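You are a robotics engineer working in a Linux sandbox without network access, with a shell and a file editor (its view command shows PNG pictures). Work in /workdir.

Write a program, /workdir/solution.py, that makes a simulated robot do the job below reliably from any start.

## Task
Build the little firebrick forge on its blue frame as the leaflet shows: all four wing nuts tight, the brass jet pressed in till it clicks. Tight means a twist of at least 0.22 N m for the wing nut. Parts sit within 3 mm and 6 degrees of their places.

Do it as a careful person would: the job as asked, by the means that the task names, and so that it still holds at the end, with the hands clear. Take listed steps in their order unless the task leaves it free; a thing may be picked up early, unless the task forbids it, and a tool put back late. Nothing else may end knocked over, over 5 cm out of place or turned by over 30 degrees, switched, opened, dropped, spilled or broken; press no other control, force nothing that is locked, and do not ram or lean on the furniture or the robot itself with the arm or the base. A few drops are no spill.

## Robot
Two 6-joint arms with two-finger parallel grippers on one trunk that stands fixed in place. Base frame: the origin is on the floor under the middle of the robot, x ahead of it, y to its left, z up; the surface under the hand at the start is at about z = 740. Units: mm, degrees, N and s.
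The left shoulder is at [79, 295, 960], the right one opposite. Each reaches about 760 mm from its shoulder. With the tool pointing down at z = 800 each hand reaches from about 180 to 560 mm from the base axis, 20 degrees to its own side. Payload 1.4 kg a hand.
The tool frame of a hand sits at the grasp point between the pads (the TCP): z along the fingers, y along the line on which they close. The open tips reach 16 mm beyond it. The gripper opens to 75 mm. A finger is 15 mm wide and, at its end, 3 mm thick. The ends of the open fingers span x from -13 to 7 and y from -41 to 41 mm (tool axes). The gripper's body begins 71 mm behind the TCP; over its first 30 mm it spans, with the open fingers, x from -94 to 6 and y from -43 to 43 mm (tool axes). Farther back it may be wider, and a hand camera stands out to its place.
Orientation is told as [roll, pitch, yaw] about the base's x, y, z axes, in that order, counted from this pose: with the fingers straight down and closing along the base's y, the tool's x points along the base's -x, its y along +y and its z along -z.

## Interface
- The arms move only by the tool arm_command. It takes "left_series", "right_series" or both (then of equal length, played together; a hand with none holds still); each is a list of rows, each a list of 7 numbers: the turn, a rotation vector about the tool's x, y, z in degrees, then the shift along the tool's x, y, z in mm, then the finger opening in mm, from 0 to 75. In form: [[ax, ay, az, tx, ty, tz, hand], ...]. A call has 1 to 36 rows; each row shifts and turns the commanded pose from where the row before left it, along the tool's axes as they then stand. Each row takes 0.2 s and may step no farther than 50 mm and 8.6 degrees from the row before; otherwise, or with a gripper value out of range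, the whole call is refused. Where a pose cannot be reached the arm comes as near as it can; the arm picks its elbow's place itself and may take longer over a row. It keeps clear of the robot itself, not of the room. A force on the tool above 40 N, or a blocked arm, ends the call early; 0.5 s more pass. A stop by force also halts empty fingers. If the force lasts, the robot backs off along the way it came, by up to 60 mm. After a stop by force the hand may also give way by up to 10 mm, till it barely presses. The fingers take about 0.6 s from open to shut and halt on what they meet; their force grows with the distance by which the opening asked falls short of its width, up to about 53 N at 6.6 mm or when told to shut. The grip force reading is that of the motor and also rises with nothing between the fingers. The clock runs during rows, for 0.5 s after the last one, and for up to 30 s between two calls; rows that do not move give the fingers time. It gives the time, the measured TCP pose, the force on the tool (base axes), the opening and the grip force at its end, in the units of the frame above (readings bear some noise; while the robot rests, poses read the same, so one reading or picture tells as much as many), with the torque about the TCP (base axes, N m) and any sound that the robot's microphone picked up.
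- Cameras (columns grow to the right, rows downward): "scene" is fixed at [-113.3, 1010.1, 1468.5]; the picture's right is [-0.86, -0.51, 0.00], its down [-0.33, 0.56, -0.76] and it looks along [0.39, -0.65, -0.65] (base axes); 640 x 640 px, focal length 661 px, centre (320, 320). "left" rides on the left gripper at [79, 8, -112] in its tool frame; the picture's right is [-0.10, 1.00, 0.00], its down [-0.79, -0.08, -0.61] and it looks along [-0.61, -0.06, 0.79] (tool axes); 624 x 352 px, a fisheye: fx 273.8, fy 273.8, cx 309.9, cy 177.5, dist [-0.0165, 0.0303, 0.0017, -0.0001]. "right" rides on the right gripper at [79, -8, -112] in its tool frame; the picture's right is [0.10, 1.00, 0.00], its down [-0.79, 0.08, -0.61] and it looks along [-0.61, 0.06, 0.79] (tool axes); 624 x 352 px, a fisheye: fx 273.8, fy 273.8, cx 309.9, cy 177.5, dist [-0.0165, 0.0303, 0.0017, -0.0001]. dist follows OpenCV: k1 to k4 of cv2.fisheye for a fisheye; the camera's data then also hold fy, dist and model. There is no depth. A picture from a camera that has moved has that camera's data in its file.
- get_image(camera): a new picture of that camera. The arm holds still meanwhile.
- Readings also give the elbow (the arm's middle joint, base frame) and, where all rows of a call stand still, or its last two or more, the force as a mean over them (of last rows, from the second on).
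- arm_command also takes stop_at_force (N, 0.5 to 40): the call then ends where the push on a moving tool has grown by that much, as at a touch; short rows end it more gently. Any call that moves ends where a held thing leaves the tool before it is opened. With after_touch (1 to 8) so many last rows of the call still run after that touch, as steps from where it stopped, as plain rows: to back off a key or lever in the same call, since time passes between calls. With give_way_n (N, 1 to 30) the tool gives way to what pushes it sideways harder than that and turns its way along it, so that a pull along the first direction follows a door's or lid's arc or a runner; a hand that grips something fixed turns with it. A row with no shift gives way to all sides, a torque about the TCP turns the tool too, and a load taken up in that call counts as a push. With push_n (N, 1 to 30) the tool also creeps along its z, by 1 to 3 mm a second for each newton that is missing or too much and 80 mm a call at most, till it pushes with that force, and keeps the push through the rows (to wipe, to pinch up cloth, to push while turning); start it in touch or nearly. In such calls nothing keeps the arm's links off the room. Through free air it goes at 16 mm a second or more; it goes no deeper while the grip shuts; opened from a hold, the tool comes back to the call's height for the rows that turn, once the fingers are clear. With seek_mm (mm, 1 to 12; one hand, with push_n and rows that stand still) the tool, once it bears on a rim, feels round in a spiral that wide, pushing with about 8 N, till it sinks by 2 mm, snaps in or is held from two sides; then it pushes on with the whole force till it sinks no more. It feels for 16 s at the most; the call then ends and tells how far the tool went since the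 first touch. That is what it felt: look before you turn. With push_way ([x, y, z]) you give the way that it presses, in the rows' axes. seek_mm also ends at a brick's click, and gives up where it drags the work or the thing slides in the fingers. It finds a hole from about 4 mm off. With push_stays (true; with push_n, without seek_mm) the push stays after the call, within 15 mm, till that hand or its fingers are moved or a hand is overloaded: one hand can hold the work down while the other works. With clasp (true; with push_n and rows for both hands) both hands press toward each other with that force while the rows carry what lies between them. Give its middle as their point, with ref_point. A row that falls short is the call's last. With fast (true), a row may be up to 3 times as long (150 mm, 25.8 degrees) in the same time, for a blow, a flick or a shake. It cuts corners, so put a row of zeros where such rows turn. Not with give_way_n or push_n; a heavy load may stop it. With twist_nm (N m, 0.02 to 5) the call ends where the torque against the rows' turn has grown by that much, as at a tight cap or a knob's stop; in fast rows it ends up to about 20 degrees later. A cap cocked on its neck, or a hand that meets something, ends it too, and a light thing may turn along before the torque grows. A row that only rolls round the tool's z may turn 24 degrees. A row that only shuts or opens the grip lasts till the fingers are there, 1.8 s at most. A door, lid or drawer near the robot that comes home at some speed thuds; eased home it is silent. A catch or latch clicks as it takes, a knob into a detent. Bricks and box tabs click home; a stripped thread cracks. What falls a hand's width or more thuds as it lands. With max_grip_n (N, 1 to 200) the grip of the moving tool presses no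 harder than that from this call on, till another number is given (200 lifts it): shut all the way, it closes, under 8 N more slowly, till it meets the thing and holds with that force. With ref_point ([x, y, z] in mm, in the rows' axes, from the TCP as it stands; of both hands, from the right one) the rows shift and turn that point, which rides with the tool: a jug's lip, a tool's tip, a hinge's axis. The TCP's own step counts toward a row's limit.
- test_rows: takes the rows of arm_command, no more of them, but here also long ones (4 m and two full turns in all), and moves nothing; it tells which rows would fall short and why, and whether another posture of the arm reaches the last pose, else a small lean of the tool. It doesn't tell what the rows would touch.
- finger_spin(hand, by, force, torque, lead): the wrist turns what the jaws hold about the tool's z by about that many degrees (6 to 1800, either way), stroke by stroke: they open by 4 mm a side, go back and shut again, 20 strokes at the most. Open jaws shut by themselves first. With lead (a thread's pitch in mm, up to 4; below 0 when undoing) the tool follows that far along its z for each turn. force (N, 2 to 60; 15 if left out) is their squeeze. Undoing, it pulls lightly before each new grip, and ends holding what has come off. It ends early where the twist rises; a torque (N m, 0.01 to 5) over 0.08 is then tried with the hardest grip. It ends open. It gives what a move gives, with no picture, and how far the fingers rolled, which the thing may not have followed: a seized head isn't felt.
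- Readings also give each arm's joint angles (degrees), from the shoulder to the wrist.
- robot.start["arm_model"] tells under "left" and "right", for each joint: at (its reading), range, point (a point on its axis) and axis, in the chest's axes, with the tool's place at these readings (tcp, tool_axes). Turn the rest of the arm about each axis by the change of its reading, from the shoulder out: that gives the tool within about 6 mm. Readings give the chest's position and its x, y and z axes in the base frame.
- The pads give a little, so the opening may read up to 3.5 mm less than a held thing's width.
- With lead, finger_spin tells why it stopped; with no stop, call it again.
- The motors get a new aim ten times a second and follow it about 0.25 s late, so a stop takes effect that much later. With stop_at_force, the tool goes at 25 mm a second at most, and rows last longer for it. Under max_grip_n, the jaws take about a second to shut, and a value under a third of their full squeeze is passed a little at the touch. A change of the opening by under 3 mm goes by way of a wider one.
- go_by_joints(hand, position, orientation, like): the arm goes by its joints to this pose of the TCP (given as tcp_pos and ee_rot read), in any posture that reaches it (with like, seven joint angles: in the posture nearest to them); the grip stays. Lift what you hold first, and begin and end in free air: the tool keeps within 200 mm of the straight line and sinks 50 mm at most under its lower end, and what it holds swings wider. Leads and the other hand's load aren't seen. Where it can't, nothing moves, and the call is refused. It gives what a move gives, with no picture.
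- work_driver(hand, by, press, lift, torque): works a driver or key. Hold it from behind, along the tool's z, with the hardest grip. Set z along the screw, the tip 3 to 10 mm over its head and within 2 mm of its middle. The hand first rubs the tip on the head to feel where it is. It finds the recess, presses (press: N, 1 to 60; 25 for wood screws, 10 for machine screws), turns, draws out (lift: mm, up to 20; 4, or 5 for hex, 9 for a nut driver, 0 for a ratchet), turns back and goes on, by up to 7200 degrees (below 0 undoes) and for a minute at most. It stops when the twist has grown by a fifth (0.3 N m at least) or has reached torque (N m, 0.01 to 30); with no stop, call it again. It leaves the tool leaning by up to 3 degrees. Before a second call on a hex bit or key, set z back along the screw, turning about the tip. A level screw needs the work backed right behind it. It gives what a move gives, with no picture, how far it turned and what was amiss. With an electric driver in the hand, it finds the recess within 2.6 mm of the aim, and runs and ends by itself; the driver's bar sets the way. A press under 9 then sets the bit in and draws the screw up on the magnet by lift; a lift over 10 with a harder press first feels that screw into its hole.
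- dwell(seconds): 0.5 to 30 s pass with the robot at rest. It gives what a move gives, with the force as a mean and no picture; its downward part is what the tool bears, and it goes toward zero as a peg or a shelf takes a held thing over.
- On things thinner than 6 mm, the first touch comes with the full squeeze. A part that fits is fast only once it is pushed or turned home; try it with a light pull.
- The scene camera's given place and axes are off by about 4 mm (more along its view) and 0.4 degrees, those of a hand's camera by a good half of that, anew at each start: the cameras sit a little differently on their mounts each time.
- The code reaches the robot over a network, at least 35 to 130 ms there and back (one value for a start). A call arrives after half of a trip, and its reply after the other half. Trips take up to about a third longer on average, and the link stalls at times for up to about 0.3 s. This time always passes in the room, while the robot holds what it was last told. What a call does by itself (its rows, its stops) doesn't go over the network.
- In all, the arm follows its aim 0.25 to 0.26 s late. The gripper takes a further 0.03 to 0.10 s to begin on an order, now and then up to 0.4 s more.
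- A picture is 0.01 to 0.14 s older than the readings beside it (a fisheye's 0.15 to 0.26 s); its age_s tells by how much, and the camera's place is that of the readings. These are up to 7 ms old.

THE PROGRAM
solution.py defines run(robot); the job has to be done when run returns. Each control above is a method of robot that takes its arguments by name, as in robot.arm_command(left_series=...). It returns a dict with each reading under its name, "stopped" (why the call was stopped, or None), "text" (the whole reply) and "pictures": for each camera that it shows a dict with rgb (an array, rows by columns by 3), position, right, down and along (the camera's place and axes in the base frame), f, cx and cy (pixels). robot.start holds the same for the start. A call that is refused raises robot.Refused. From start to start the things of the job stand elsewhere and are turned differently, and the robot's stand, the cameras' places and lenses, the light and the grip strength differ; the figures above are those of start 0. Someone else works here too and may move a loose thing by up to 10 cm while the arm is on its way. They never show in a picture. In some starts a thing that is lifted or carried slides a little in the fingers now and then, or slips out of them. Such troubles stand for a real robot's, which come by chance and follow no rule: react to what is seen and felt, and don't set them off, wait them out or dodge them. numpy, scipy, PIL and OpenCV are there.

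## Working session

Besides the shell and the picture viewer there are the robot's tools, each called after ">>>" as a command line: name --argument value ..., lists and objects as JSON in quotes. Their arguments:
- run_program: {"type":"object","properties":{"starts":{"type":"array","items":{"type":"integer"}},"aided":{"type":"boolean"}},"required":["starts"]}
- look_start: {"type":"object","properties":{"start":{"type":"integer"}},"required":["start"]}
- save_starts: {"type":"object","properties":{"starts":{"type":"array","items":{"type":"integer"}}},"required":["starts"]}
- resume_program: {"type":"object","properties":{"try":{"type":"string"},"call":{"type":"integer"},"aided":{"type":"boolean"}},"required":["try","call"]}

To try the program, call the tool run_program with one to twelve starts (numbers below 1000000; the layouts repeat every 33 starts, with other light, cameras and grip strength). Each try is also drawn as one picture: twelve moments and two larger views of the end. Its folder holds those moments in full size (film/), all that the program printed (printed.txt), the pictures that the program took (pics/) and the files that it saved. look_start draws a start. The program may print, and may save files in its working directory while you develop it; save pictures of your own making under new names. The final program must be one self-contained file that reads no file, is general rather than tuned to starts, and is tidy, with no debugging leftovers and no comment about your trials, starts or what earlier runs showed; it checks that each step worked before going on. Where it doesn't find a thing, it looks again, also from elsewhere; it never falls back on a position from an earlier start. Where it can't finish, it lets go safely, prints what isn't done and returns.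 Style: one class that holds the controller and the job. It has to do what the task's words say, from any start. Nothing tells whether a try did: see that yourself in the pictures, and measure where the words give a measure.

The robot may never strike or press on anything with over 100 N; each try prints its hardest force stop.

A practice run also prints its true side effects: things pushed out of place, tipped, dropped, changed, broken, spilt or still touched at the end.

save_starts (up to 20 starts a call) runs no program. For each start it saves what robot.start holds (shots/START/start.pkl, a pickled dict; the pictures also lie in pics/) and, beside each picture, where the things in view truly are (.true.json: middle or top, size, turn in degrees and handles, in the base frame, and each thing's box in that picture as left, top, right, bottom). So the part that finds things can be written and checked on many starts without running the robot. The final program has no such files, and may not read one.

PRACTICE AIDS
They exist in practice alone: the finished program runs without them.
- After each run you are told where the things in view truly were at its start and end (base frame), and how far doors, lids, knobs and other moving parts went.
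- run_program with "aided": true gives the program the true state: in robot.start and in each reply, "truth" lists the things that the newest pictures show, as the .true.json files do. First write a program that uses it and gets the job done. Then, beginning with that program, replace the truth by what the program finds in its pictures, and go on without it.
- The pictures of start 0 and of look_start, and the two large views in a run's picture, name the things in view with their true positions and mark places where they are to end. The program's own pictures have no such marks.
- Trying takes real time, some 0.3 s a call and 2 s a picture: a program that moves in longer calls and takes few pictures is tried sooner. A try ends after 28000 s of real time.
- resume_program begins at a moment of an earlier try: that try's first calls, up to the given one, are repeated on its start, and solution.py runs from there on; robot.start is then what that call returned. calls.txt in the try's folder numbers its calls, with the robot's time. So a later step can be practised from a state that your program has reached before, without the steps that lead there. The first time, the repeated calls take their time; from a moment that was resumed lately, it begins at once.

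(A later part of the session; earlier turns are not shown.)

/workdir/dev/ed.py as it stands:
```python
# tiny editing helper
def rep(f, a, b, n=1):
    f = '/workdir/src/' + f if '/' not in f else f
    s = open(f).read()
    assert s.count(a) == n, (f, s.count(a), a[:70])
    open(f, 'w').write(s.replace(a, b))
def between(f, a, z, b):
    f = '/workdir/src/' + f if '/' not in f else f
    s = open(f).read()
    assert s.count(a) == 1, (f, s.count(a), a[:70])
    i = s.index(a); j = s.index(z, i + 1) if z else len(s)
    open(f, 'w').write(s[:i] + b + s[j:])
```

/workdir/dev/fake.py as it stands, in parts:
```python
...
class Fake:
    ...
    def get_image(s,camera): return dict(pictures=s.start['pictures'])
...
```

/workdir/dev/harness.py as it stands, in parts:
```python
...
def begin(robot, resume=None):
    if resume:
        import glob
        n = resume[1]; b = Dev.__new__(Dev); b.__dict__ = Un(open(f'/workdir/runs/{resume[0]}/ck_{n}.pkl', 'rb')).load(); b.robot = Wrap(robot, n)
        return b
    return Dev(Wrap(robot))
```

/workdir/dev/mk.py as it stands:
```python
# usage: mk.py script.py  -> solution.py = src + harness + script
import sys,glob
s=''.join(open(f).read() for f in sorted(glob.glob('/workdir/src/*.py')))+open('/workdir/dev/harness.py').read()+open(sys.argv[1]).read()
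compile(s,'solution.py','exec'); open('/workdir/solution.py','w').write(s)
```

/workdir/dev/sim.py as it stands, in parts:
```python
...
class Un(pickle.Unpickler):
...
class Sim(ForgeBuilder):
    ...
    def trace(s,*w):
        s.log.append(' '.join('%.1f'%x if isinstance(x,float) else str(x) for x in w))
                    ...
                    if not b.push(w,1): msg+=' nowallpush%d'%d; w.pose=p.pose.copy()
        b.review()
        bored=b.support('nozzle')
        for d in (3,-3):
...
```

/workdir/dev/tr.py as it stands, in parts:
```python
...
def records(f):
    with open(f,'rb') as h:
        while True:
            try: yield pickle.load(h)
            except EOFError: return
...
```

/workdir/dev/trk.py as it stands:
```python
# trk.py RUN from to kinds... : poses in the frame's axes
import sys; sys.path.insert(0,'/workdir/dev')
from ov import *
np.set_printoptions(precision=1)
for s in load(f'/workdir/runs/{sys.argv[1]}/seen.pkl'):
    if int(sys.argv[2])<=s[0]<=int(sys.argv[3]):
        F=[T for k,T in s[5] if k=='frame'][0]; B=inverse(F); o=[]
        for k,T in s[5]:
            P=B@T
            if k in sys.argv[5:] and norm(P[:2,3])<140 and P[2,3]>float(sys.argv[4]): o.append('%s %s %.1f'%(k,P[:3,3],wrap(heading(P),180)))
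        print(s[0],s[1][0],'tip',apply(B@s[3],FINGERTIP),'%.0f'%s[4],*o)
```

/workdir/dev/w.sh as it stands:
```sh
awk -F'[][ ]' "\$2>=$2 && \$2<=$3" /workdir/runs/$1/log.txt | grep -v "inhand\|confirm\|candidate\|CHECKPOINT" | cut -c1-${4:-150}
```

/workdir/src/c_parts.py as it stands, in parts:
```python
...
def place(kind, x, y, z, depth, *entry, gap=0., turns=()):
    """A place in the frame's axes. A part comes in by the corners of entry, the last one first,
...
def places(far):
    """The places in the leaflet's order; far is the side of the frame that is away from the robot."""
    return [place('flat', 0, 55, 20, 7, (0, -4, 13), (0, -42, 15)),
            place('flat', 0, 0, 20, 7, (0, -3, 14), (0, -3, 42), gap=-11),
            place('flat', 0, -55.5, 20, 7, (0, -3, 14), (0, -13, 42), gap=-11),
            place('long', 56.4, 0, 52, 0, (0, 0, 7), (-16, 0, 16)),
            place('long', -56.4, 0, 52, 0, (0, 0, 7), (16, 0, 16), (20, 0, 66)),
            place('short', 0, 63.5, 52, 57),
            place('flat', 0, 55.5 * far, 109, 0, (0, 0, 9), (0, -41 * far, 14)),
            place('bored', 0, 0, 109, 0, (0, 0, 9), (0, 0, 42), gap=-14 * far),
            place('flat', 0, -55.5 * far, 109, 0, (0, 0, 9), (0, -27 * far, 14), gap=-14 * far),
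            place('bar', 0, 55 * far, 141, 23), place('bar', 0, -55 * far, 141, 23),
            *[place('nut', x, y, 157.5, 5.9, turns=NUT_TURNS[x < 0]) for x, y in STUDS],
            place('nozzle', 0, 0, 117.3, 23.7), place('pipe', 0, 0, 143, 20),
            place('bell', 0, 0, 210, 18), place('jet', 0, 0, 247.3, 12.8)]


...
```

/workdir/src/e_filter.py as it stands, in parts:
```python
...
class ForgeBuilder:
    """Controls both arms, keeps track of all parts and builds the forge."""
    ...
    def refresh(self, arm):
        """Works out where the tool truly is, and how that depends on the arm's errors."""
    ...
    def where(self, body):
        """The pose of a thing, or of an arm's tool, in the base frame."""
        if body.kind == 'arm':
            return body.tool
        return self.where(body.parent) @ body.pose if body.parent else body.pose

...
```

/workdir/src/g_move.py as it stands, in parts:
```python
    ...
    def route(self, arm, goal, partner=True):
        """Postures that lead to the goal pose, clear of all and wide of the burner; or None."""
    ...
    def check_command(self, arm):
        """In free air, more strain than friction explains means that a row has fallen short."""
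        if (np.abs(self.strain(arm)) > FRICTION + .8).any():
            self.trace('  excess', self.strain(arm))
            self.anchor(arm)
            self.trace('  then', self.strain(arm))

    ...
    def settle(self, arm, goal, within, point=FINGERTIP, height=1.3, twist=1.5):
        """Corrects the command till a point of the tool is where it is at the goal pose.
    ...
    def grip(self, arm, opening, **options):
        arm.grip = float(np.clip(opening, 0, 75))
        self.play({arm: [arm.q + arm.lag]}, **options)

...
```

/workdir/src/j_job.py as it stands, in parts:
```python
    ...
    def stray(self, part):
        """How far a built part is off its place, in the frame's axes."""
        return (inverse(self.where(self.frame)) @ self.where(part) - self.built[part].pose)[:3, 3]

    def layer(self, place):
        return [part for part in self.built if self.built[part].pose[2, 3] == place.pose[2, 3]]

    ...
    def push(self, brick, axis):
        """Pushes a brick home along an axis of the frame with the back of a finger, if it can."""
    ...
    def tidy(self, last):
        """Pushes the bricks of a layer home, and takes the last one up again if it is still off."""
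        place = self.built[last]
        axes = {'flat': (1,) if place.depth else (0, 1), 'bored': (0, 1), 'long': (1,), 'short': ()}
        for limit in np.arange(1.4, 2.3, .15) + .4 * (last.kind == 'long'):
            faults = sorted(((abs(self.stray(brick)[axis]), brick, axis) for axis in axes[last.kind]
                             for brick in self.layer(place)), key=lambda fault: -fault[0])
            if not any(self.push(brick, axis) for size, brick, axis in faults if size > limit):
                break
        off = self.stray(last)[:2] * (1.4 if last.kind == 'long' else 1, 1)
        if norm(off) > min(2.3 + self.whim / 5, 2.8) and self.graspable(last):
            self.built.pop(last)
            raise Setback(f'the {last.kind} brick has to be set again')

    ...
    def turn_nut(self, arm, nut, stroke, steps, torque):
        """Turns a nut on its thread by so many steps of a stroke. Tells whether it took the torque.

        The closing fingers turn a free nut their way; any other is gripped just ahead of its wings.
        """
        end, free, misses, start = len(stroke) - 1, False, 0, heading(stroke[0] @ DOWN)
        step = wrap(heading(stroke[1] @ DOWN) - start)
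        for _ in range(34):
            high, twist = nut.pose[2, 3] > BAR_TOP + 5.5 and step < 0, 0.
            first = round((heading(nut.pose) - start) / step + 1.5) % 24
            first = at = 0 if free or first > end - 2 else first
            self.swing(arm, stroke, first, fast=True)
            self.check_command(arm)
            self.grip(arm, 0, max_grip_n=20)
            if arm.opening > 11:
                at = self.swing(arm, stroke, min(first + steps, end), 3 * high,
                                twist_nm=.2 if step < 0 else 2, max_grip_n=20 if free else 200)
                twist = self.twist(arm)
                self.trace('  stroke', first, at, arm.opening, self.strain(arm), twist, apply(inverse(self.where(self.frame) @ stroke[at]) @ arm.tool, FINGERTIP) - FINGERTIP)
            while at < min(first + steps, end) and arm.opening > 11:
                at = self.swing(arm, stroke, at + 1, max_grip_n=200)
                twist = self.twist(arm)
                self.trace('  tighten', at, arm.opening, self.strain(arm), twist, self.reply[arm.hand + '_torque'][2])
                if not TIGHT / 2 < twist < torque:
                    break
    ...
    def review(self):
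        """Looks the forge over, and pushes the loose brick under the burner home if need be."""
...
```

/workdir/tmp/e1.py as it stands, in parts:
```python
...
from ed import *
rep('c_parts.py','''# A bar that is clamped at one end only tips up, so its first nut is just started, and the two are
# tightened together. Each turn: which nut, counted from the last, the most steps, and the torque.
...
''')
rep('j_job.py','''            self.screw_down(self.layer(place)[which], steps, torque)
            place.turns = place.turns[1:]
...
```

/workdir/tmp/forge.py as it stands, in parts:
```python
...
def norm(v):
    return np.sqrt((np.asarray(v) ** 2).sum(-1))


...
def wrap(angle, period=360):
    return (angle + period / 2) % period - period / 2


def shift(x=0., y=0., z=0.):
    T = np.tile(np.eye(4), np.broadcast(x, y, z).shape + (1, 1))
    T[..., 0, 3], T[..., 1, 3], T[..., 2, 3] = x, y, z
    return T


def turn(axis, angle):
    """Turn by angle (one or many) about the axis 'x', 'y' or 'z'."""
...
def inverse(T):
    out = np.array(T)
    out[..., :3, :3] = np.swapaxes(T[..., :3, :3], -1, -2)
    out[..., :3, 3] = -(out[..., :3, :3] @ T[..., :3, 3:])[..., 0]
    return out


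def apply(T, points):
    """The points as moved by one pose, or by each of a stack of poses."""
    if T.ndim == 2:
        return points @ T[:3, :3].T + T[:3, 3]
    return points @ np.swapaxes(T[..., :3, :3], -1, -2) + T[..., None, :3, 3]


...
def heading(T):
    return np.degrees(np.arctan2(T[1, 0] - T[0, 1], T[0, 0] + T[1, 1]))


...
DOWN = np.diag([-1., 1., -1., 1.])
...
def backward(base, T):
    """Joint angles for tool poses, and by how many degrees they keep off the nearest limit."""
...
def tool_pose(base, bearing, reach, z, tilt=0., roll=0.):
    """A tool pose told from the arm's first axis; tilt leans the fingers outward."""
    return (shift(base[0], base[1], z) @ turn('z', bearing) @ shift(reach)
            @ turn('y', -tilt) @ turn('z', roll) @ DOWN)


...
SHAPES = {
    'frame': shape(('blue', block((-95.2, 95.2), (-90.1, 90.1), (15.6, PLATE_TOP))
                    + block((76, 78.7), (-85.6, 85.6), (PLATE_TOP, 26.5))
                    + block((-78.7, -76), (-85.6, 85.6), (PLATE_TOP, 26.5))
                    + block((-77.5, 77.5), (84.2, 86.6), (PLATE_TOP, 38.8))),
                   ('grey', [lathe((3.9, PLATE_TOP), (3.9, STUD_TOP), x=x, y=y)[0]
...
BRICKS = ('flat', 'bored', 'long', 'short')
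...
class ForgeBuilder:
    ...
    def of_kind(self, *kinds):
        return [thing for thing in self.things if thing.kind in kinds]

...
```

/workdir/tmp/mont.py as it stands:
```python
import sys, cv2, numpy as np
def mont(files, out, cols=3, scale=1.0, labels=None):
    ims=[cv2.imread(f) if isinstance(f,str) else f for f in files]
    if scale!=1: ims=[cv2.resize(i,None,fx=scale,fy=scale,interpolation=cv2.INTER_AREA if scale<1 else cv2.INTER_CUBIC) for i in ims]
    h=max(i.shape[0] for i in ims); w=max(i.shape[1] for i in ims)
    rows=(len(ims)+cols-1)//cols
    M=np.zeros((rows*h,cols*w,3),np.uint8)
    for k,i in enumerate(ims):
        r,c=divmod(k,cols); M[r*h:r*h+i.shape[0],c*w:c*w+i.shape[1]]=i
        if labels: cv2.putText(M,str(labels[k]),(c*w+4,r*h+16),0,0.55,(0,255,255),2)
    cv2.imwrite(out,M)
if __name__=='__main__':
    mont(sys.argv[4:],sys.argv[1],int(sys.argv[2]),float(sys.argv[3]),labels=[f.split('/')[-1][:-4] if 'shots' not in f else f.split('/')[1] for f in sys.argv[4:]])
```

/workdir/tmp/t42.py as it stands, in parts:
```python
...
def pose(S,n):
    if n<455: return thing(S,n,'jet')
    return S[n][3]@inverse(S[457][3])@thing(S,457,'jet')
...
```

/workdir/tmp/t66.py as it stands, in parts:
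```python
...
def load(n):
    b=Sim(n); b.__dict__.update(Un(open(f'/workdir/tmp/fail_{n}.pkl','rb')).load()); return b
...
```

```bash
cd /workdir && for r in runs/05[012]_start*; do echo $r $(grep "END flat\|END bored" $r/log.txt | tail -3 | sed 's/.*END \(.\)[a-z]* \[\(.*\)\].*/\1(\2)/'); done; python dev/trk.py 052_start232 341 400 40 long 2>&1 | cut -c1-150 | head -30; for s in 238 224; do python dev/tr.py 052_start$s '[400,430,460,490,520,550,600,700,800,900,1000,1100,1150]' | grep -o "^[0-9]* \|[a-z]*([^)]*,125;[^)]*)" | tr '\n' ' ' | sed 's/ \([0-9][0-9]*\)  /\n\1 /g'; echo; done
```

```text
runs/050_start191 f(0.3 0.6 0.2) b(-0.1 1.1 0.2) f(-2.7 1. 0.3)
runs/050_start195 f( 0.8 -0. 0.3) b(0.3 0.2 0.4) f( 0.1 -0.6 0.1)
runs/050_start196 f( 0. 16.1 0.5) b( 0.8 -0.3 0.5) f( 0.4 -0.7 -0. )
runs/050_start198 f(-0.6 1.1 0.2) b(-0.9 -0.5 0.8) f(-0.3 1. 0.5)
runs/050_start203 f(-0.5 0.5 0.7) b(0.1 0.9 0.7) f(0.2 1.9 0.2)
runs/050_start205
runs/051_start173 f(0.6 0.1 0.1) b( 0.8 -0.5 0.4) f( 0.7 -0.2 0. )
runs/051_start177 f(-0.9 0.4 0.7) b(-0.2 0.7 0.9) f(-0.4 -0.3 0.4)
runs/051_start178 f(-0. 1.2 0.2) b( 0.1 -0.3 0.5) f(-0.7 -0.4 0.2)
runs/051_start180 f(0.3 0.8 0.4) b( 0.4 -0.8 0.8) f(-1.3 0.4 0.5)
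runs/051_start182 f( 0.5 -0.2 0.7) b(0.9 0.1 0.6) f(-0.6 -0.6 0.3)
runs/051_start183 f(-0.3 0.2 0.6) b(0.9 0.2 0.6) f(-0. 0.3 0.3)
runs/051_start186 f(-0.8 1.3 0.4) b( 1.2 -0.3 0.5) f(-0.3 0.2 0.4)
runs/051_start187 f( 0.4 -0.8 1.1) b(-1.2 0.1 1.4) f(0.9 1.6 0.9)
runs/051_start188 f(-1.6 1.3 0.9) b(-0.7 1.5 0.7) f( 0. -0.1 0.2)
runs/051_start189 f(0.3 1.4 0.6) b(-0.1 -0.9 0.7) f(-0.2 -0.5 0.3)
runs/051_start200 f(-0.2 -0.4 0.5) b(-0.8 0.1 0.6) f(0.3 0.6 0.4)
runs/051_start202 f(0.9 0.6 0.6) b( 0.1 -0.3 0.7) f( 0.3 -1.6 0.4)
runs/052_start209 f(-0.9 0.4 0.7) b( 0.4 -0.2 1. ) f( 0.3 -0.6 0.5)
runs/052_start212 f( 0. -0.1 0.3) b(-3.8 0.9 0.5) f( 0.2 -0. 0.1)
runs/052_start218
runs/052_start223 f(-0.1 1. 0.4) b(1.3 0.3 0.4) f(-0.8 1.4 0.3)
runs/052_start224 f(1.3 0.3 0.6) b(-0.5 -0.5 0.4) f(-0.6 -0.4 0.2)
runs/052_start225 f(0.2 0.9 0.5) b( 0.9 -0.2 0.6) f( 1.7 -0.3 0.2)
runs/052_start226 f(-0.9 0.6 0.4) b( 0.7 -0.2 0.6) f(-0.4 0.3 0.5)
runs/052_start227 f(-0.6 -0.1 0.3) b(-0.3 -0.2 0.5) f( 0.3 -1. 0.3)
runs/052_start230 f(-0.1 -0.6 0.3) b(-0.1 0.8 0.4) f( 1.2 -0.2 0.1)
runs/052_start232 f( 0.4 -0. 0.5) b(-0.7 -0.7 0.6) f(-0.2 -0. 0.4)
runs/052_start234 f(-0.3 -0.4 0.5) b( 1.3 -1. 0.5) f(-0.1 -1.1 0.1)
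runs/052_start238 f(-0.6 1.4 0.2) b(-0.9 -0.3 0.5) f( 0.6 -0.1 0.2)
341 r tip [-66.5  99.1 127.8] 0 long [57.1  0.6 52.7] -89.8 long [-57.1   0.6  52.6] -89.5
343 r tip [481.1 -12.9  64.6] 52 long [57.1  0.6 52.7] -89.8 long [-57.1   0.5  52.6] -89.4
346 r tip [483.9 -15.7  35.1] 52 long [57.1  0.6 52.7] -89.8 long [-57.1   0.5  52.6] -89.4
351 r tip [484.4 -14.8  65.4] 37 long [57.1  0.6 52.7] -89.8 long [-57.1   0.5  52.6] -89.4
353 r tip [ -0.8  64.2 169.2] 37 long [57.2  0.6 52.7] -89.8 long [-57.4   0.8  52.6] -89.9
355 r tip [ -1.1  60.8 137.2] 37 long [57.3  0.6 52.7] -89.9 long [-57.4   0.9  52.6] 89.9
357 r tip [-2.5 61.7 89.3] 37 long [57.2  0.5 52.7] -89.9 long [-57.5   1.   52.6] 89.8
359 r tip [ -1.3  63.6 136.1] 37 long [57.3  0.5 52.7] -89.9 long [-57.5   1.1  52.5] 89.6
361 r tip [-2.6 61.9 89. ] 37 long [57.3  0.5 52.7] -90.0 long [-57.5   1.2  52.6] 89.5
363 r tip [ -4.3  64.4 146.6] 37 long [57.3  0.5 52.7] 90.0 long [-57.4   1.3  52.5] 89.4
365 r tip [ -3.8  63.5 146.3] 37 long [57.3  0.5 52.7] 89.9 long [-57.4   1.4  52.5] 89.3
367 r tip [ -1.9  63.  139. ] 37 long [57.4  0.6 52.7] 89.9 long [-57.3   1.5  52.5] 89.3
369 r tip [-3.  63.5 89.2] 37 long [57.4  0.5 52.7] 89.9 long [-57.2   1.7  52.6] 89.3
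372 r tip [ -1.2  60.4 113.3] 53 long [57.6  0.4 52.8] 89.7 long [-57.    2.4  52.6] 88.8
375 l tip [-177.8  171.9   54.1] 69 long [57.6  0.4 52.8] 89.7 long [-57.    2.4  52.6] 88.8
383 l tip [-176.9  168.1   45.4] 55 long [57.6  0.3 52.7] 89.7 long [-57.1   2.2  52.5] 88.8
385 l tip [ -1.1  10.3 146.7] 55 long [57.5  0.5 52.7] 89.7 long [-56.8   2.5  52.6] 88.9
389 l tip [  0.5  55.1 128.8] 55 long [57.5  0.4 52.7] 89.7 long [-56.9   2.5  52.6] 88.9
392 l tip [ -0.   54.3 154.8] 71 long [57.5  0.4 52.7] 89.7 long [-56.8   2.5  52.6] 88.9
395 l tip [-330.2  138.8   50.7] 69 long [57.5  0.4 52.7] 89.7 long [-56.8   2.5  52.6] 88.9
400 l tip [-330.6  136.7   40.6] 55 long [57.5  0.4 52.7] 89.7 long [-56.8   2.5  52.6] 88.9
400  bored(-1,0,125;-2) flat(0,-55,125;-2) flat(0,56,125;-1)
430 bored(-1,0,125;-2) flat(0,-55,125;-2) flat(0,56,125;-1)
460 bored(-1,0,125;-2) flat(0,-55,125;-2) flat(0,57,125;-1)
490 bored(-1,0,125;-1) flat(-1,56,125;0) flat(1,-55,125;-1)
520 bored(-1,0,125;-1) flat(-1,57,125;0) flat(1,-55,125;-1)
550 bored(-1,0,125;-1) flat(-1,57,125;0) flat(1,-55,125;-1)
600 bored(-1,0,125;-1) flat(-1,57,125;0) flat(1,-55,125;-1)
700 bored(-1,1,125;0) flat(-1,58,125;1) flat(1,-55,125;-1)
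800 bored(0,1,125;0) flat(-1,58,125;1) flat(1,-55,125;-1)
900 bored(-1,1,125;0) flat(-1,58,125;1) flat(1,-55,125;-1)
1000 bored(0,0,125;0) flat(-1,58,125;1) flat(1,-55,125;-1)
1100 bored(-1,0,125;-1) flat(-1,58,125;1) flat(1,-55,125;-1)
1150 bored(-1,0,125;-1) flat(-1,58,125;1) flat(1,-55,125;-1) 
400  bored(-1,-13,125;0) flat(1,55,125;0)
430 bored(0,1,125;0) flat(1,56,125;0)
460 bored(0,1,125;0) flat(-1,-71,125;0) flat(1,56,125;0)
490 bored(0,1,125;0) flat(-1,-56,125;0) flat(1,56,125;0)
520 bored(0,1,125;0) flat(-1,-56,125;0) flat(1,56,125;0)
550 bored(0,1,125;0) flat(-1,-56,125;0) flat(1,56,125;0)
600 bored(0,1,125;0) flat(-1,-56,125;0) flat(1,56,125;-1)
700 bored(0,1,125;0) flat(-1,-56,125;0) flat(2,56,125;0)
800 bored(0,1,125;0) flat(0,-55,125;0) flat(2,57,125;0)
900 bored(0,1,125;0) flat(0,-55,125;0) flat(2,57,125;0)
1000 bored(0,1,125;0) flat(0,-56,125;0) flat(2,57,125;0)
1100 bored(0,-1,125;0) flat(0,-56,125;0) flat(2,57,125;0)
1150 bored(0,-1,125;0) flat(0,-56,125;0) flat(2,57,125;0) 
```

```bash
cd /workdir && grep -n "SETBACK" runs/052_start2{27,34,25,38,24,09}/log.txt | cut -c1-150; python dev/nuts.py 052 | cut -c1-330
```

```text
runs/052_start227/log.txt:117:[73 134] SETBACK setting the frame up the frame did not get to its place
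runs/052_start227/log.txt:309:[261 394] SETBACK part 4, long the long brick has to be set again
runs/052_start227/log.txt:433:[288 458] SETBACK part 4, long the long is not in the hand
runs/052_start227/log.txt:993:[987 1725] SETBACK part 13, nut the nut does not get tight
runs/052_start227/log.txt:1253:[1318 2439] SETBACK part 18, bell the bell is not in the hand
runs/052_start234/log.txt:157:[92 159] SETBACK setting the frame up the frame did not get to its place
runs/052_start234/log.txt:254:[184 296] SETBACK part 3, flat the flat is not where it was
runs/052_start234/log.txt:405:[312 456] SETBACK part 6, short the short brick has to be set again
runs/052_start234/log.txt:419:[329 471] SETBACK part 6, short the short is not in the hand
runs/052_start234/log.txt:785:[422 762] SETBACK part 6, short a short is not to be found
runs/052_start234/log.txt:1399:[1152 2226] SETBACK part 16, nozzle the nozzle is not in the hand
runs/052_start225/log.txt:534:[448 648] SETBACK part 11, bar the bar is not in the hand
runs/052_start225/log.txt:555:[468 670] SETBACK part 11, bar the bar is not in the hand
runs/052_start238/log.txt:101:[56 101] SETBACK setting the frame up the frame did not get to its place
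runs/052_start238/log.txt:181:[126 217] SETBACK part 3, flat the flat is not in the hand
runs/052_start238/log.txt:379:[297 450] SETBACK part 8, bored the bored is not in the hand
runs/052_start238/log.txt:947:[1026 1870] SETBACK part 16, nozzle the nozzle is not in the hand
runs/052_start224/log.txt:384:[281 426] SETBACK part 6, short the short is not in the hand
runs/052_start224/log.txt:433:[321 467] SETBACK part 6, short the short is not in the hand
runs/052_start209/log.txt:396:[329 467] SETBACK part 6, short the short brick has to be set again
start209 535 r25/14: s12-24..... 
start209 590 r21/22: s10-20............ .51 s7-20 s0-5
start209 668 r25/14: s1-24..... s0-15 .49 .55/.53
start209 707 r21/22:. .29 s18-20=0.43 s0-2 .56/.48
start209 735 r25/14: s14-14 .44 .56/.53 
start209 773 l25/14: s1-24.... 
start209 828 l23/14: s2-22........... s0-8 .42 s19-22 s0-15
start209 907 l25/14: s1-24...... s0-4 .41 .51
start209 950 l23/14: X7 s13-22. .39 .39 .40 .40 .40 .48 s19-19 .36 .29 .43 s19-19 .58/.49
start209 996 l25/14: s3-3 .56/.49 
start212 536 r21/22: s12-20...... s0-12 
start212 609 l23/22: s2-22........... s0-10 .51 s17-22 s0-13
start212 688 r21/22: s10-20... s0-20(!7.30) s7-20. .03/.81
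start212 729 l23/22: s14-22 s0-4 .22 s3-4 .30 .34 .34 .42 .46 .47 .53/.47
start212 762 r21/22: s16-16 .50 .33 .75/.65 
start212 800 r25/14: s6-24.... 
start212 874 l25/14: s21-23 .05............ s0-3(!7.30) s1-1 .43 s1-19
start212 961 r25/14: s1-24...... s0-8 .40 .50
start212 1006 l25/14: s8-24 s0-4 .23 s3-3 .25 .27 .34 .30 .32 .39 .39 .41 .41 .49 .53/.44
start212 1043 r25/14: s7-7 .45 .43 .53/.38 
start223 554 r23/22:. .19 s19-20 .06. .17.... s0-6 
start223 638 l25/14: s2-24............ .41 s11-24 s0-5
start223 714 r23/14: s4-22...... .44 .47 .54/.53
start223 756 l25/14: s22-24 s0-14 .42 .52/.49
start223 776 r23/14: s16-16 .50 .41 .66/.54 
start223 812 r25/14: s14-19 .10 s20-24.... 
start223 876 l25/14: s12-24........... s0-14 .50 s14-24 s0-8
start223 953 r25/14:........ .83/.75
start223 996 l25/14: s19-24 s0-12 .43 .44 .54/.49
start223 1017 r25/14: s15-15 .48 .68/.53 
start224 538 r21/22:. .21 s17-19 .06.... s0-12 
start224 609 l25/14: s14-22 .11............ .45 s7-24 s0-1
start224 688 r21/22: s10-20..... s0-3(!25.40) .71/.70(!26.00)
start224 728 l25/14: s2-20 .64/.51
start224 743 r21/22:. .32 .34 s18-18 .51
start224 767 l25/14: s21-21 .30 .34 .37 s0-0 .40 .42 .43 .49 .54/.39
start224 796 r21/22: s0-0(!19.60) .91/.76(!19.60) 
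start224 830 r25/14: s11-24.... 
start224 877 l25/14: s21-24............ s0-3 .43 s1-19
start224 954 r25/14: s1-24...... s0-14 .46 .57/.44
start224 1000 l25/14: s8-24 s0-4 .28 .26 .31 .31 .32 .31 .35 .39 .35 .44 .45 .43 .48 .59/.49
start224 1032 r25/14: s13-13 .56/.50 
start225 529 r23/22:...... s0-6 
start225 592 l25/14: s13-24............ s0-3 .23 s2-3 .31 .42 s22-24=-0.30 s0-16(!7.10) s4-20
start225 688 r23/22: s4-22..... s0-3 .61/.48
start225 729 l25/14: s7-19 .36 .41 .40 .48 .50
start225 748 r23/22: s1-1 .50 
start225 782 r25/14: s16-24..... 
start225 853 l25/14: s19-24........... s0-24=0.29 s21-21 .32 s4-22
start225 933 r25/14: s1-24...... .47 .50 .60/.52
start225 975 l25/14: s5-24 s0-4 .28 .31 .35 .32 .36 .42 .42 .38 .43 .49 .53/.39
start225 1004 r25/14: s18-18 .40 .25 .30 .58/.56 
start226 448 r25/14: s14-24..... 
start226 503 l25/14: s13-24............ .38 s6-24
start226 574 r25/14: s1-24...... s0-4 .63/.57
start226 617 l25/14: s3-22(!7.20) s21-22 .41 .41 s0-0 .47 .52/.49
start226 649 r25/22: s1-1 .37 .73/.60 
start226 688 r25/14: s14-24... 
start226 731 l25/14: s18-24............ s0-12 .35 s17-24 s0-11
start226 815 r25/14: s1-24....... .37 X7 X7 s22-22 .39 .37 s22-22 .50
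start226 885 l25/14: s19-20 .34 .33 .32 .32 s0-0 .34 .39 .44 .45 .49 .53/.37
start226 916 r25/14: s0-2 .25 s1-1 .35 .37 .49 .55/.45
start226 942 l25/14: s6-6 .59/.52 
start227 614 r25/14: s15-24...... 
start227 676 l25/14: s1-24........ X3 s5-24.. s0-15 .38 s13-24 s0-7
start227 765 r25/14:..... s0-17(!7.20) s18-24 s0-8 .47 .53/.41
start227 812 l25/14: s19-24 s0-24(!7.20) X7 X7 X7 X7 X7 X7 X7 X7 X7 X7 X7 X7 X7 X7 X7 X7 X7 X7 X7 X7 X7 X7 X7 X7 X7 X7 X7 X7 X7 X7 X7 X7 part 13, nut the nut does not get tight
start227 994 l25/14: s6-7 .27 .29 .36 .40 .48 .56/.46
start227 1013 r25/14: s7-7 .59/.45 
start227 1046 r25/14: s16-23 .08..... 
start227 1104 l25/14:............ s0-5 .74/.59.
start227 1178 r25/14: s1-24...... .48 .37 .14/.09
start227 1219 l25/14: s9-21 .37 .47 .52/.44
start227 1236 r25/14: s19-19 .52/.39 
start230 485 r21/22:. .13..... s0-12 
start230 547 l25/14: s3-24............ .34 s10-24 s0-4
start230 623 r21/30: s11-20...... .41 .49 .59/.44
start230 666 l25/14: s21-24 s0-13 .45 .46 .50
start230 687 r21/30: s17-17 .19(!7.20) s17-17 .63/.40 
start230 727 r25/14: s14-24.... 
start230 779 l25/14: s22-24............ .36 s6-24
start230 853 r25/14:..... s0-24(!7.20). s0-5(!7.00) s4-17 .44 .50
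start230 906 l25/14: s3-19 .48 .52/.43
start230 923 r25/14: s16-16 .64/.50 
start232 575 r23/22: s13-22..... s0-6 
start232 638 l21/22:............ s0-10 .64/.52 s15-20 s0-13
start232 714 r23/22: s4-22...... .64/.64
start232 755 l21/22: s12-20 s0-7 .43 .52/.46
start232 775 r23/22: s16-16 .57/.41 
start232 812 r25/14: s16-24...... 
start232 869 l25/14: s19-24........... s0-19(!7.00) s19-22 .28 .37 s3-21
start232 951 r25/14: s1-24..... .54/.49
start232 986 l25/14: s6-23 .23 s0-6 .58/.48
start232 1007 r25/14: s19-19 .40 .51 
start234 631 r25/14: s13-22 .14..... 
start234 692 l25/14: s14-20 .12 s21-24.... s3-24....... s0-9 .56/.39 s20-24=-0.32 s0-14
start234 787 r25/14: s0-2 .12 s2-24..... s0-15 .40 .47 .61/.53
start234 836 l25/14: s15-17 .45 .59/.41
start234 852 r25/14: s15-15 .56/.46 
start234 894 r25/14: s11-20 .10 s21-24.... 
start234 953 l25/14: s21-24............ s0-7 .54/.43 s22-24=-0.38.
start234 1034 r25/14: s1-12 .21 s13-24...... s0-14 .43 .52/.47
start234 1086 l25/14: s13-24 s0-3 .33 .38 .42 .52/.40
start234 1108 r25/14: s14-14 .33 .45 .53/.42
start234 1125 l25/14: s5-5 .49 .55/.47 
start238 486 r23/22: s12-22..... s0-6 
start238 575 l25/14: s14-24............ .41 s6-24
start238 648 r23/22: s4-22...... s0-7 .58/.49
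start238 692 l25/14: s2-15 .38 .47 .56/.42
start238 709 r23/22: s5-5 .48 .45 .67/.67 
start238 766 r25/14: s11-24... 
start238 836 l25/14: s21-24............ .45(!10.50) s19-19 .39 s7-24 s0-1
start238 921 r25/14: s1-24........ .38 .37 .41 .45 .50 .52/.40
start238 974 l25/14: s3-14 .28 .33 .40 .35 .43 .48 .42 .39 .51
start238 997 r25/14: s20-20 .61/.44 
```

```bash
cd /workdir && cat > tmp/r3.py <<'E'
import sys; sys.path.insert(0,'/workdir/dev')
from tr import *
import collections
S=collections.defaultdict(list)
for f in sorted(glob.glob('runs/05[02]_start*/truth.pkl')+glob.glob('runs/049_start*/truth.pkl')):
    last={}
    R=list(records(f))
    if R[-1][0]<900: continue
    for n,t,L in R[-150:]:
        fr=[t for t in L if t['name']=='forge frame']
        if not fr: continue
        F=inverse(shift(*fr[0]['centre'][:2],740)@turn('z',fr[0]['yaw'])); far=1 if inverse(F)[0,1]>0 else -1
        for t in L:
            if 'brick' not in t['name']: continue
            p=apply(F,np.array(t['centre'],float))
            if max(abs(p[:2]))>70: continue
            if p[2]>100: p[1]*=far
            last[(t['name'].split()[0],round(p[2]/45),round(p[0]/55),round(p[1]/55))]=p[:2]
    for k in last: S[k].append(last[k])
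for k in sorted(S):
    A=np.array(S[k]); m=np.median(A,0); A=A[norm(A-m)<3.6]; print(k,len(S[k]),len(A),A.mean(0),A.std(0),A.min(0),A.max(0))
print({k:SHAPES[k].high for k in BRICKS}); print(R[-1][2][1])
E
python tmp/r3.py; sh dev/w.sh 052_start227 812 850 200 | cut -c1-200
```

```text
('bored', 3, 0, 0) 26 25 [ 0.   -0.04] [1.02 0.73] [-2.96 -1.02] [2.  1.1]
('flat', 1, 0, -1) 25 25 [  0.11 -55.5 ] [0.81 0.63] [ -1.02 -57.  ] [  2.15 -54.01]
('flat', 1, 0, 0) 27 25 [-0.21 -0.44] [0.89 0.64] [-2.02 -2.03] [2.   1.02]
('flat', 1, 0, 1) 28 28 [-0.18 55.38] [0.82 0.81] [-1.08 52.99] [ 1.92 56.04]
('flat', 2, 0, 0) 1 1 [ -1.23 -12.98] [0. 0.] [ -1.23 -12.98] [ -1.23 -12.98]
('flat', 3, 0, -1) 26 26 [ -0.12 -55.37] [0.77 0.83] [ -2.04 -57.04] [  1.04 -53.99]
('flat', 3, 0, 1) 26 26 [ 0.02 56.36] [1.19 0.77] [-2.08 55.01] [ 1.99 58.03]
('long', 2, -1, 0) 26 26 [-56.14   0.17] [0.94 1.14] [-58.03  -2.01] [-53.99   3.04]
('long', 2, 1, 0) 26 26 [56.21  0.24] [0.93 0.89] [54.01 -1.95] [57.21  2.  ]
('short', 2, 0, 1) 25 24 [ 0.24 63.72] [1.15 0.88] [-1.92 62.01] [ 2.4  65.03]
{'flat': array([75.1 , 27.65, 32.  ]), 'bored': array([75.1, 27.7, 32. ]), 'long': array([82.5, 19. , 57. ]), 'short': array([35., 19., 56.])}
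{'name': 'flat firebrick', 'centre': [335.0, 24.0, 865.0], 'size': [150.0, 55.0, 32.0], 'yaw': -90.0, 'tilt': 0, 'foot_top_z': [849.0, 881.0]}
[812 1436] GAVE -2 54.87 False
[812 1436] TURN left 32.76 25 tilt 14 [-32.7  37.7  68.8  68.8  13.9  77.8] [ -32.4   39.8   65.3   75.9  -13.5 -102.6]
[815 1442]   see frame 100 0.77 0.82
[817 1444]   see frame 116 0.70 0.78
[817 1444]   nut [-81.7  54.8 151.4] 0.74
[820 1454]   stroke 19 24 13.30 [-0.1  0.9 -0.7  0.4  0.7 -0.3] 0.05 [-1.  -0.7  0.6]
[824 1470]   stroke 0 24 7.20 [-0.1  1.2  0.3 -0.5  0.5 -0.3] 0.05 [-1.4 -0.2 -5.9]
[827 1472]   see frame 207 0.79 0.70
[827 1472]   nut [-82.4  55.1 152. ] 0.74
[832 1482]   see frame 96 0.74 0.70
[832 1482]   nut [-81.9  54.6 151.4] 0.76
[837 1489]   see frame 98 0.72 0.69
[837 1489]   nut [-82.3  54.7 152.2] 0.72
[842 1497]   see frame 98 0.72 0.70
[842 1497]   nut [-81.9  55.  150.6] 0.75
[847 1505]   see frame 97 0.71 0.69
[847 1505]   nut [-82.  55. 151.] 0.74
```

```bash
cd /workdir && sh dev/w.sh 052_start234 300 335 170 | grep -v " see " | cut -c1-170; grep "SEARCH\|FALLEN\|PARK\|PICK\|RAKE" runs/052_start234/log.txt | awk -F'[[ ]' '$2>328 && $2<480' | cut -c1-120 | awk 'NR<6 || NR>24'; echo; sh dev/w.sh 052_start227 258 290 170 | grep -v " see " | cut -c1-170 | head -40; echo; sh dev/w.sh 052_start225 436 470 170 | grep -v " see " | cut -c1-170
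```

```text
[303 445]   peck 54 [ 0. -0.] -> [ 2.2  1.3 57.5] [ 0.2  0.2 -0.2] [ 0.2  1.   0.7 -0.4 -0.4 -0. ] ray [-0.8 -0.  -0.7]
[305 448]   peck 54 [-1.5 -0.6] -> [ 0.1  0.6 57.6] [ 0.1  0.1 -0.2] [ 0.1  0.9  0.9 -0.4 -0.3  0.1] ray [-0.8 -0.  -0.7]
[307 450]   peck 54 [-1.4 -1.4] -> [-0.2 -3.  49.9] [-0.3 -0.2  0.2] [ 0.   0.5 -0.1  0.3 -0.3  0. ] ray [-0.7 -0.1 -0.7]
[309 453]   peck -2 [-0.4  0.1] -> [-2.1 -1.2 -0.7] [-0.   0.5  0.3] [-0.2  1.7  1.6 -0.8 -0.7  0.1] ray [-0.8 -0.1 -0.7]
[311 456]   released 53.50
[312 456] PUT short [-2.7 -1.4 -0.5] [-0.3  0.8  0.6] 0.82
[312 456] SETBACK part 6, short the short brick has to be set again
[319 462] FETCH short 25.35 [23, 21]
[319 462] PICK short right [462.3 -12.9 845.4] tilt 19 [-10.5   0.   37.8] [33.8 51.1 61.8 55.1 18.4 52.9]
[322 464]   settle 1 [ 0.2 -0.4 -0.2] -0.03
[325 467]   settle 1 [-0.5  1.1  1.3] 0.39
[326 468]   grip 37.50
[328 469] BRING [463.4   0.1 791.8] [30.7 47.8 68.7 49.2 25.7 54.1]
[329 471] SETBACK part 6, short the short is not in the hand
[335 474] SEARCH short [462.2   1.6 740. ]
[335 474] SEARCH short [462.2   1.6 740. ]
[338 484] SEARCH short [462.2   1.6 740. ]
[340 488] SEARCH short [552.2   1.6 740. ]
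[343 506] SEARCH short [409.3  74.4 740. ]
[346 524] SEARCH short [434.4 -84.  740. ]
[402 718] SEARCH short [562. 425. 740.]
[404 721] SEARCH short [ 232. -400.  740.]
[407 727] SEARCH short [ 727. -400.  740.]
[409 733] SEARCH short [232. 425. 740.]
[412 740] SEARCH short [727. 425. 740.]
[414 744] SEARCH short [397. 590. 740.]
[416 748] SEARCH short [562. 590. 740.]
[418 752] SEARCH short [232. 590. 740.]
[420 756] SEARCH short [727. 590. 740.]
[428 766] SEARCH short [462.2   1.6 740. ]
[431 772] SEARCH short [462.2   1.6 740. ]
[436 795] PICK short left [460.1  16.9 851.8] tilt 28 [ 9.2  0.  44.6] [-31.4  42.6  75.9  43.5 -24.8 -56.5]
[456 823] PICK flat left [312.3 564.  773.5] tilt 19 [-0.5 -0.  17.8] [ 49.5  32.7 111.4  29.8 -18.2 -80.4]
[473 850] PICK bored left [518.6 538.6 773.6] tilt 19 [ 0.5 -0.  17.8] [26.7 65.1 51.2 58.3 19.1 81.7]

[258 391]   pushed [-0.6  2.1 -0.5] 0.2 [-1.8 -0.4] -89.26
[261 394]   row [-1.7 -1.6]
[261 394] SETBACK part 4, long the long brick has to be set again
[268 400] LOST short 5 [ 534.5 -289.6  740.3]
[270 407] SEARCH short [ 534.8 -289.2  740. ]
[272 410]   see
[272 410] SEARCH short [ 534.8 -289.2  740. ]
[274 412]   see
[274 412] best short [0. 0. 0.] 0.00 0 6
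[274 412] best short [0. 0. 0.] 0.00 0 12
[274 412] SEARCH short [ 624.8 -289.2  740. ]
[276 417]   see
[276 417] best short [0. 0. 0.] 0.00 0 6
[276 417] best short [0. 0. 0.] 0.00 0 12
[276 417] SEARCH short [ 481.9 -216.4  740. ]
[278 424] best short [514.1 -26.9 775. ] 90.54 0.69 6
[278 424] FOUND short [ 732.5 -279.6  739.4] 1.33 0.75 22
[280 442] FETCH long 23.66 [11, 11]
[280 442] PICK long left [376.1 -70.9 852.4] tilt 19 [ 0.5 -0.  44.8] [-51.6  47.3  66.5  52.6  15.2  51.3]
[284 451]   settle 1 [-2.3 -0.4 -4. ] 0.18
[285 453]   settle 0 [-1.  -0.6 -0.5] 0.04
[286 454]   grip 37.80
[287 457] stop stopped in row 7 (left hand): the held thing left the tool; the commanded pose is now the measured one
[288 458] SETBACK part 4, long the long is not in the hand

[436 632] PUT bar [-0.8 -0.2  2.2] [-0.2  0.6  0. ] 0.87
[436 632] DONE bar [0. 0. 0.]
[436 632] FETCH bar 12.86 [18, 16]
[436 632] PICK bar right [ 276.9 -416.3  760.6] tilt 16 [0.1 0.  4.7] [-27.8  14.1 147.8   3.3 -10.  -31.4]
[443 642]   settle 4 [ 2.6  0.2 -1.2] 0.20
[446 645]   settle 1 [ 2.8 -1.8  0.5] 0.30
[447 646]   grip 24.80
[448 648] SETBACK part 11, bar the bar is not in the hand
[455 653]   see
[455 653] SEARCH bar [ 283.  -423.3  740. ]
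[457 657] SEARCH bar [ 283.  -423.3  740. ]
[459 659] FOUND bar [ 277.4 -419.1  740. ] 0.00 0.79 2
[461 662] FETCH bar 13.63 [18, 16]
[461 662] PICK bar right [ 269.  -405.9  760.4] tilt 8 [14.9 -0.   4. ] [-29.5  16.8 143.6  11.5  -5.8 -31. ]
[464 666]   settle 1 [ 1.6  0.1 -0.8] 0.19
[466 667]   settle 0 [ 2.6 -0.7  1.2] 0.26
[467 669]   grip 24.80
[468 670] SETBACK part 11, bar the bar is not in the hand
```

```bash
cd /workdir && python - <<'E'
import sys; sys.path.insert(0,'dev')
from ed import *
rep('c_parts.py',"place('flat', 0, 55.5 * far, 109, 0,","place('flat', 0, 54.8 * far, 109, 0,")
rep('j_job.py',"""        for limit in np.arange(1.4, 2.3, .15) + .4 * (last.kind == 'long'):
            faults = sorted(((abs(self.stray(brick)[axis]), brick, axis) for axis in axes[last.kind]
                             for brick in self.layer(place)), key=lambda fault: -fault[0])
""","""        for limit in np.arange(1.4, 2.3, .15) + {'long': .4, 'short': .7}.get(last.kind, 0):
            faults = sorted(((abs(self.stray(brick)[axis]), brick, axis) for brick in self.layer(place)
                             for axis in axes[brick.kind]), key=lambda fault: -fault[0])
""")
rep('j_job.py',"""        step = wrap(heading(stroke[1] @ DOWN) - start)
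""","""        step, held = wrap(heading(stroke[1] @ DOWN) - start), True
""")
rep('j_job.py',"""            self.check_command(arm)
            self.grip(arm, 0, max_grip_n=20)
""","""            self.check_command(arm)
            if not held:
                self.settle(arm, self.where(self.frame) @ stroke[first], 2, twist=4)
            self.grip(arm, 0, max_grip_n=20)
""")
E
for s in 227 234 238; do grep "carry\|frame off\|  grip \[\|stop " runs/052_start$s/log.txt | head -14 | cut -c1-150; echo; done; grep -h "  stroke" runs/052_start*/log.txt | awk '$6<11' | cut -c1-150
```

```text
[65 126]   carry [-0.5  1.2  0.1] [ 0.1 -0.3 -0. ] [36.0, 35.6]
[66 127]   grip [7.6, 7.6]
[67 130] stop stopped in row 7 (left hand): the held thing left the tool; the commanded pose is now the measured one
[69 131]   carry [15.2 -7.  32.6] [ -6.7  -1.  -14.6] [0.0, 7.6]
[73 134]   frame off [ 5.4 93.4  0. ] [0.  0.  6.5]
[86 154]   carry [-0.6  1.   1.9] [ 0.4 -1.7 -0.9] [36.0, 36.4]
[88 156]   grip [7.6, 7.6]
[89 158]   carry [-7.4  3.8  2. ] [-4.6  1.5  1.4] [7.6, 7.6]
[90 161]   carry [-7.3  3.5  0.3] [-2.7  0.9  0.6] [7.6, 7.6]
[91 163]   carry [-12.9   7.5   2.9] [-7.2  3.5  4.4] [7.6, 7.6]
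[92 165]   carry [-13.6   7.8   0.6] [-9.3  3.5  0. ] [7.6, 7.6]
[96 168]   frame off [-6. -6.  0.] [-0.  -0.   0.9]
[287 457] stop stopped in row 7 (left hand): the held thing left the tool; the commanded pose is now the measured one
[748 1277] stop stopped in row 16 (left hand): the torque grew by the amount asked; the commanded pose is now the measured one

[80 148]   carry [ 0.3  2.4 -1.2] [ 1.3 -2.1 -1.4] [35.8, 35.5]
[84 152]   grip [7.2, 7.5]
[85 153]   carry [-9.2  7.  -6.2] [ 3.3  2.8 18.9] [7.0, 8.8]
[86 154] stop stopped in row 4 (right hand): the held thing left the tool; the commanded pose is now the measured one
[88 156]   carry [ 84.2  89.  -16.3] [89.1 96.  61.2] [7.2, 0.0]
[92 159]   frame off [-90.5  89.7   0. ] [ 0.   0.  -0.3]
[129 207]   carry [-0.4  1.2  0.1] [-0.3 -1.1 -0.6] [36.2, 36.5]
[130 208]   grip [7.2, 7.5]
[131 210]   carry [-9.2  0.  -2.8] [-7.2 -3.9  0.4] [7.2, 7.5]
[132 214]   carry [-7.7  0.7 -1.7] [-6.3 -2.4  0.9] [7.2, 7.5]
[133 216]   carry [-11.7   3.7   1.6] [-11.   -1.7   3.4] [7.2, 7.5]
[134 218]   carry [-13.8   3.2  -1.9] [-12.5  -1.   -1.3] [7.2, 7.5]
[138 220]   frame off [-1.1 -5.3  0. ] [ 0. -0. -0.]
[638 1053] stop stopped in row 10 (right hand): the torque grew by the amount asked; the commanded pose is now the measured one

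[47 93]   carry [-0.2  0.9  1.5] [-2.8  0.9 -2.4] [36.0, 35.7]
[51 96]   grip [7.3, 7.3]
[52 98]   carry [ 9.6 -1.7 15.5] [-3.5 -1.2 -5.2] [0.0, 7.3]
[56 101]   frame off [-62.1  19.6   0. ] [ 0.  -0.  -4.6]
[69 119]   carry [0.2 1.9 3.6] [-0.2 -0.6 -2. ] [36.0, 36.4]
[71 121]   grip [7.3, 7.3]
[72 123]   carry [-8.7 -0.8  1.7] [-6.4 -3.8  0.3] [7.3, 7.3]
[73 126]   carry [-8.1 -1.6  1. ] [-5.4 -3.1 -0.2] [7.3, 7.3]
[74 127]   carry [-13.5  -0.4   5.1] [-8.5 -5.   2.5] [7.3, 7.3]
[75 129]   carry [-14.9  -0.6   2.3] [-9.8 -5.1 -1.7] [7.3, 7.3]
[79 132]   frame off [ 2.5 -6.4  0. ] [ 0.  -0.   1.8]
[125 216] stop stopped in row 1 (left hand): the held thing left the tool; the commanded pose is now the measured one
[502 712] stop stopped in row 1 (right hand): the held thing left the tool; the commanded pose is now the measured one
[520 773] stop stopped in row 1 (right hand): the held thing left the tool; the commanded pose is now the measured one

[712 1192]   stroke 0 20 7.30 [-0.1  1.4 -0.2  0.3 -0.1 -0.6] 0.12 [-0.4  1.4 -5.9]
[942 1682]   stroke 0 3 7.30 [-0.   0.  -0.   0.1 -0.  -0. ] 0.00 [-1.8  0.  -5.5]
[677 1148]   stroke 0 16 7.10 [ 0.   1.2 -0.   0.3  0.   0.5] -0.09 [-3.4 -0.5 -5.1]
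[626 1133]   stroke 3 22 7.20 [-0. -0.  0. -0. -0. -0.] 0.00 [-0.9 -0.1 -4.5]
[794 1403]   stroke 0 17 7.20 [-0.1 -0.   0.   0.   0.1  0.1] -0.02 [ 0.4  0.  -5. ]
[824 1470]   stroke 0 24 7.20 [-0.1  1.2  0.3 -0.5  0.5 -0.3] 0.05 [-1.4 -0.2 -5.9]
[881 1723]   stroke 0 24 7.20 [-0.1  1.7 -0.5  0.3 -0.4 -1.2] 0.21 [ 0.5 -0.  -5.9]
[892 1752]   stroke 0 5 7.00 [ 0.   0.  -0.   0.   0.1  0. ] -0.00 [-2.5  0.2 -7.1]
[931 1702]   stroke 0 19 7.00 [ 0. -0.  0.  0. -0.  0.] -0.00 [-1.6 -0.3 -5.4]
```

```bash
cd /workdir && cat > tmp/r4.py <<'E'
import sys; sys.path.insert(0,'/workdir/dev')
from lib import *
exec(open('/workdir/dev/harness.py').read())
b=ForgeBuilder.__new__(ForgeBuilder); b.__dict__=Un(open('runs/052_start218/ck_0.pkl','rb')).load()
for k,a in enumerate(b.arms):
    out=[]
    for be in range(-70,71,7):
        for r,z in ((240,975),(280,1035),(350,976)):
            T=tool_pose(a.base,be,r,z,0,0); T=shift(*T[:3,3])@DOWN
            a.q=backward(a.base,T)[0]; b.refresh(a)
            b.table.right=min(-450,T[1,3]-70) if k else -450
            w=b.route(a,tool_pose(a.base,0,215,990,0,0),False)
            out.append('X' if w is None else str(len(w)))
    print(a.hand,''.join(out))
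E
python tmp/r4.py; cat dev/sims.sh; sed -n 90,120p dev/sim.py
```

```text
left 222222222222222222222222222222222222222222222222222222222222222
right 222222222222222222222222222222222222222222222222222222222222222
cd /workdir; (timeout 560 python dev/sim.py "list($1)[::2]" $2 > tmp/o1.txt 2>&1 & timeout 560 python dev/sim.py "list($1)[1::2]" $2 > tmp/o2.txt 2>&1; wait); cat tmp/o1.txt tmp/o2.txt | sort -n | tr -d "'" | cut -c1-230
            bored.pose=shift(d)@bored.pose
            if not b.push(bored,0): msg+=' nopush'
        for a in b.arms: b.go_home(a)
    except Setback as e: msg=f'{e} @{[f.name for f in traceback.extract_tb(e.__traceback__)][1:]} '+[l for l in b.log if l[0]!=' '][-1][:70]
    if 'ok' not in msg[:2]: Pk(open(f'/workdir/tmp/fail_{n}.pkl','wb')).dump({k:v for k,v in b.__dict__.items() if k not in ('robot','views')})
    print(n,b.frame.pose[:2,3].round(),round(heading(b.frame.pose)),len(b.built),msg,'parks',[l.split()[1] for l in b.log if l.startswith(('PARK','RAKE'))],'turn',[l.split()[3]+'/'+l.split()[5] for l in b.log if l.startswith('TURN')],'push',[l.split()[7] if 'inf' not in l else 'X' for l in b.log if l.startswith('PUSH')],'%.0fs'%(time.time()-t0),flush=True)
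    if os.environ.get('V'): print('\n'.join(l for l in b.log if l[0]!=' '))
```

```bash
cd /workdir && ls runs/052_start232/ck_37*; cat > dev/x_w.py <<'E'
def run(robot):
    b=begin(robot,('052_start232',372))
    try:
        s=b.of_kind('short')[0]
        b.tidy(s)
        for p in b.built: b.trace('END',p.kind,b.stray(p))
    except Exception as e:
        traceback.print_exc(file=b.robot.log); b.robot.log.flush(); print('CRASH',repr(e))
    b.robot.get_image(camera='scene')
E
python - <<'E'
s=open('dev/sim.py').read()
s=s.replace("""        b.review()
""","""            if p.kind=='short':
                for w in b.of_kind('long'):
                  for d in (3,-3):
                    w.pose=shift(0,d)@w.pose
                    if not b.push(w,1): msg+=' noS%d'%d; w.pose=b.built[w].pose.copy()
        b.review()
""",1)
open('dev/sim.py','w').write(s)
E
sh dev/sims.sh '[1,11,20,28]'; python dev/mk.py dev/x_w.py
```

```text
runs/052_start232/ck_372.pkl
1 [428. -13.] -90 19 ok parks [short, flat, bar, flat] turn [21/22, 21/22, 21/22, 21/22, 21/22, 25/14, 25/14, 25/14, 25/14, 25/14] push [28, 28, 1, 46, 19, 28, 1, 46, 19, 10, 10, 10, 10] 46s
11 [389.   6.] -180 19 ok parks [flat, nut, bar, bar, long, bored, nut] turn [25/14, 21/22, 25/14, 21/22, 25/14, 25/14, 21/22, 25/14, 21/22, 25/14] push [28, 1, 1, 19, 19, 10, 1, 19, 19, 10, 10, 10, 28] 46s
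20 [383. -23.] 172 19 ok parks [bar, bar] turn [25/14, 25/14, 25/14, 25/14, 25/14, 25/14, 19/30, 25/14, 19/30, 25/14] push [28, 1, 1, 19, 19, 10, 1, 19, 19, 19, 28, 10, 19] 49s
28 [404. -11.] -90 19 ok parks [flat, nut, bar, bar, jet] turn [25/14, 25/14, 25/14, 25/14, 25/14, 25/14, 25/14, 25/14, 25/14, 25/14] push [28, 19, 1, 37, 19, 19, 1, 37, 19, 10, 10, 10, 10] 64s
```

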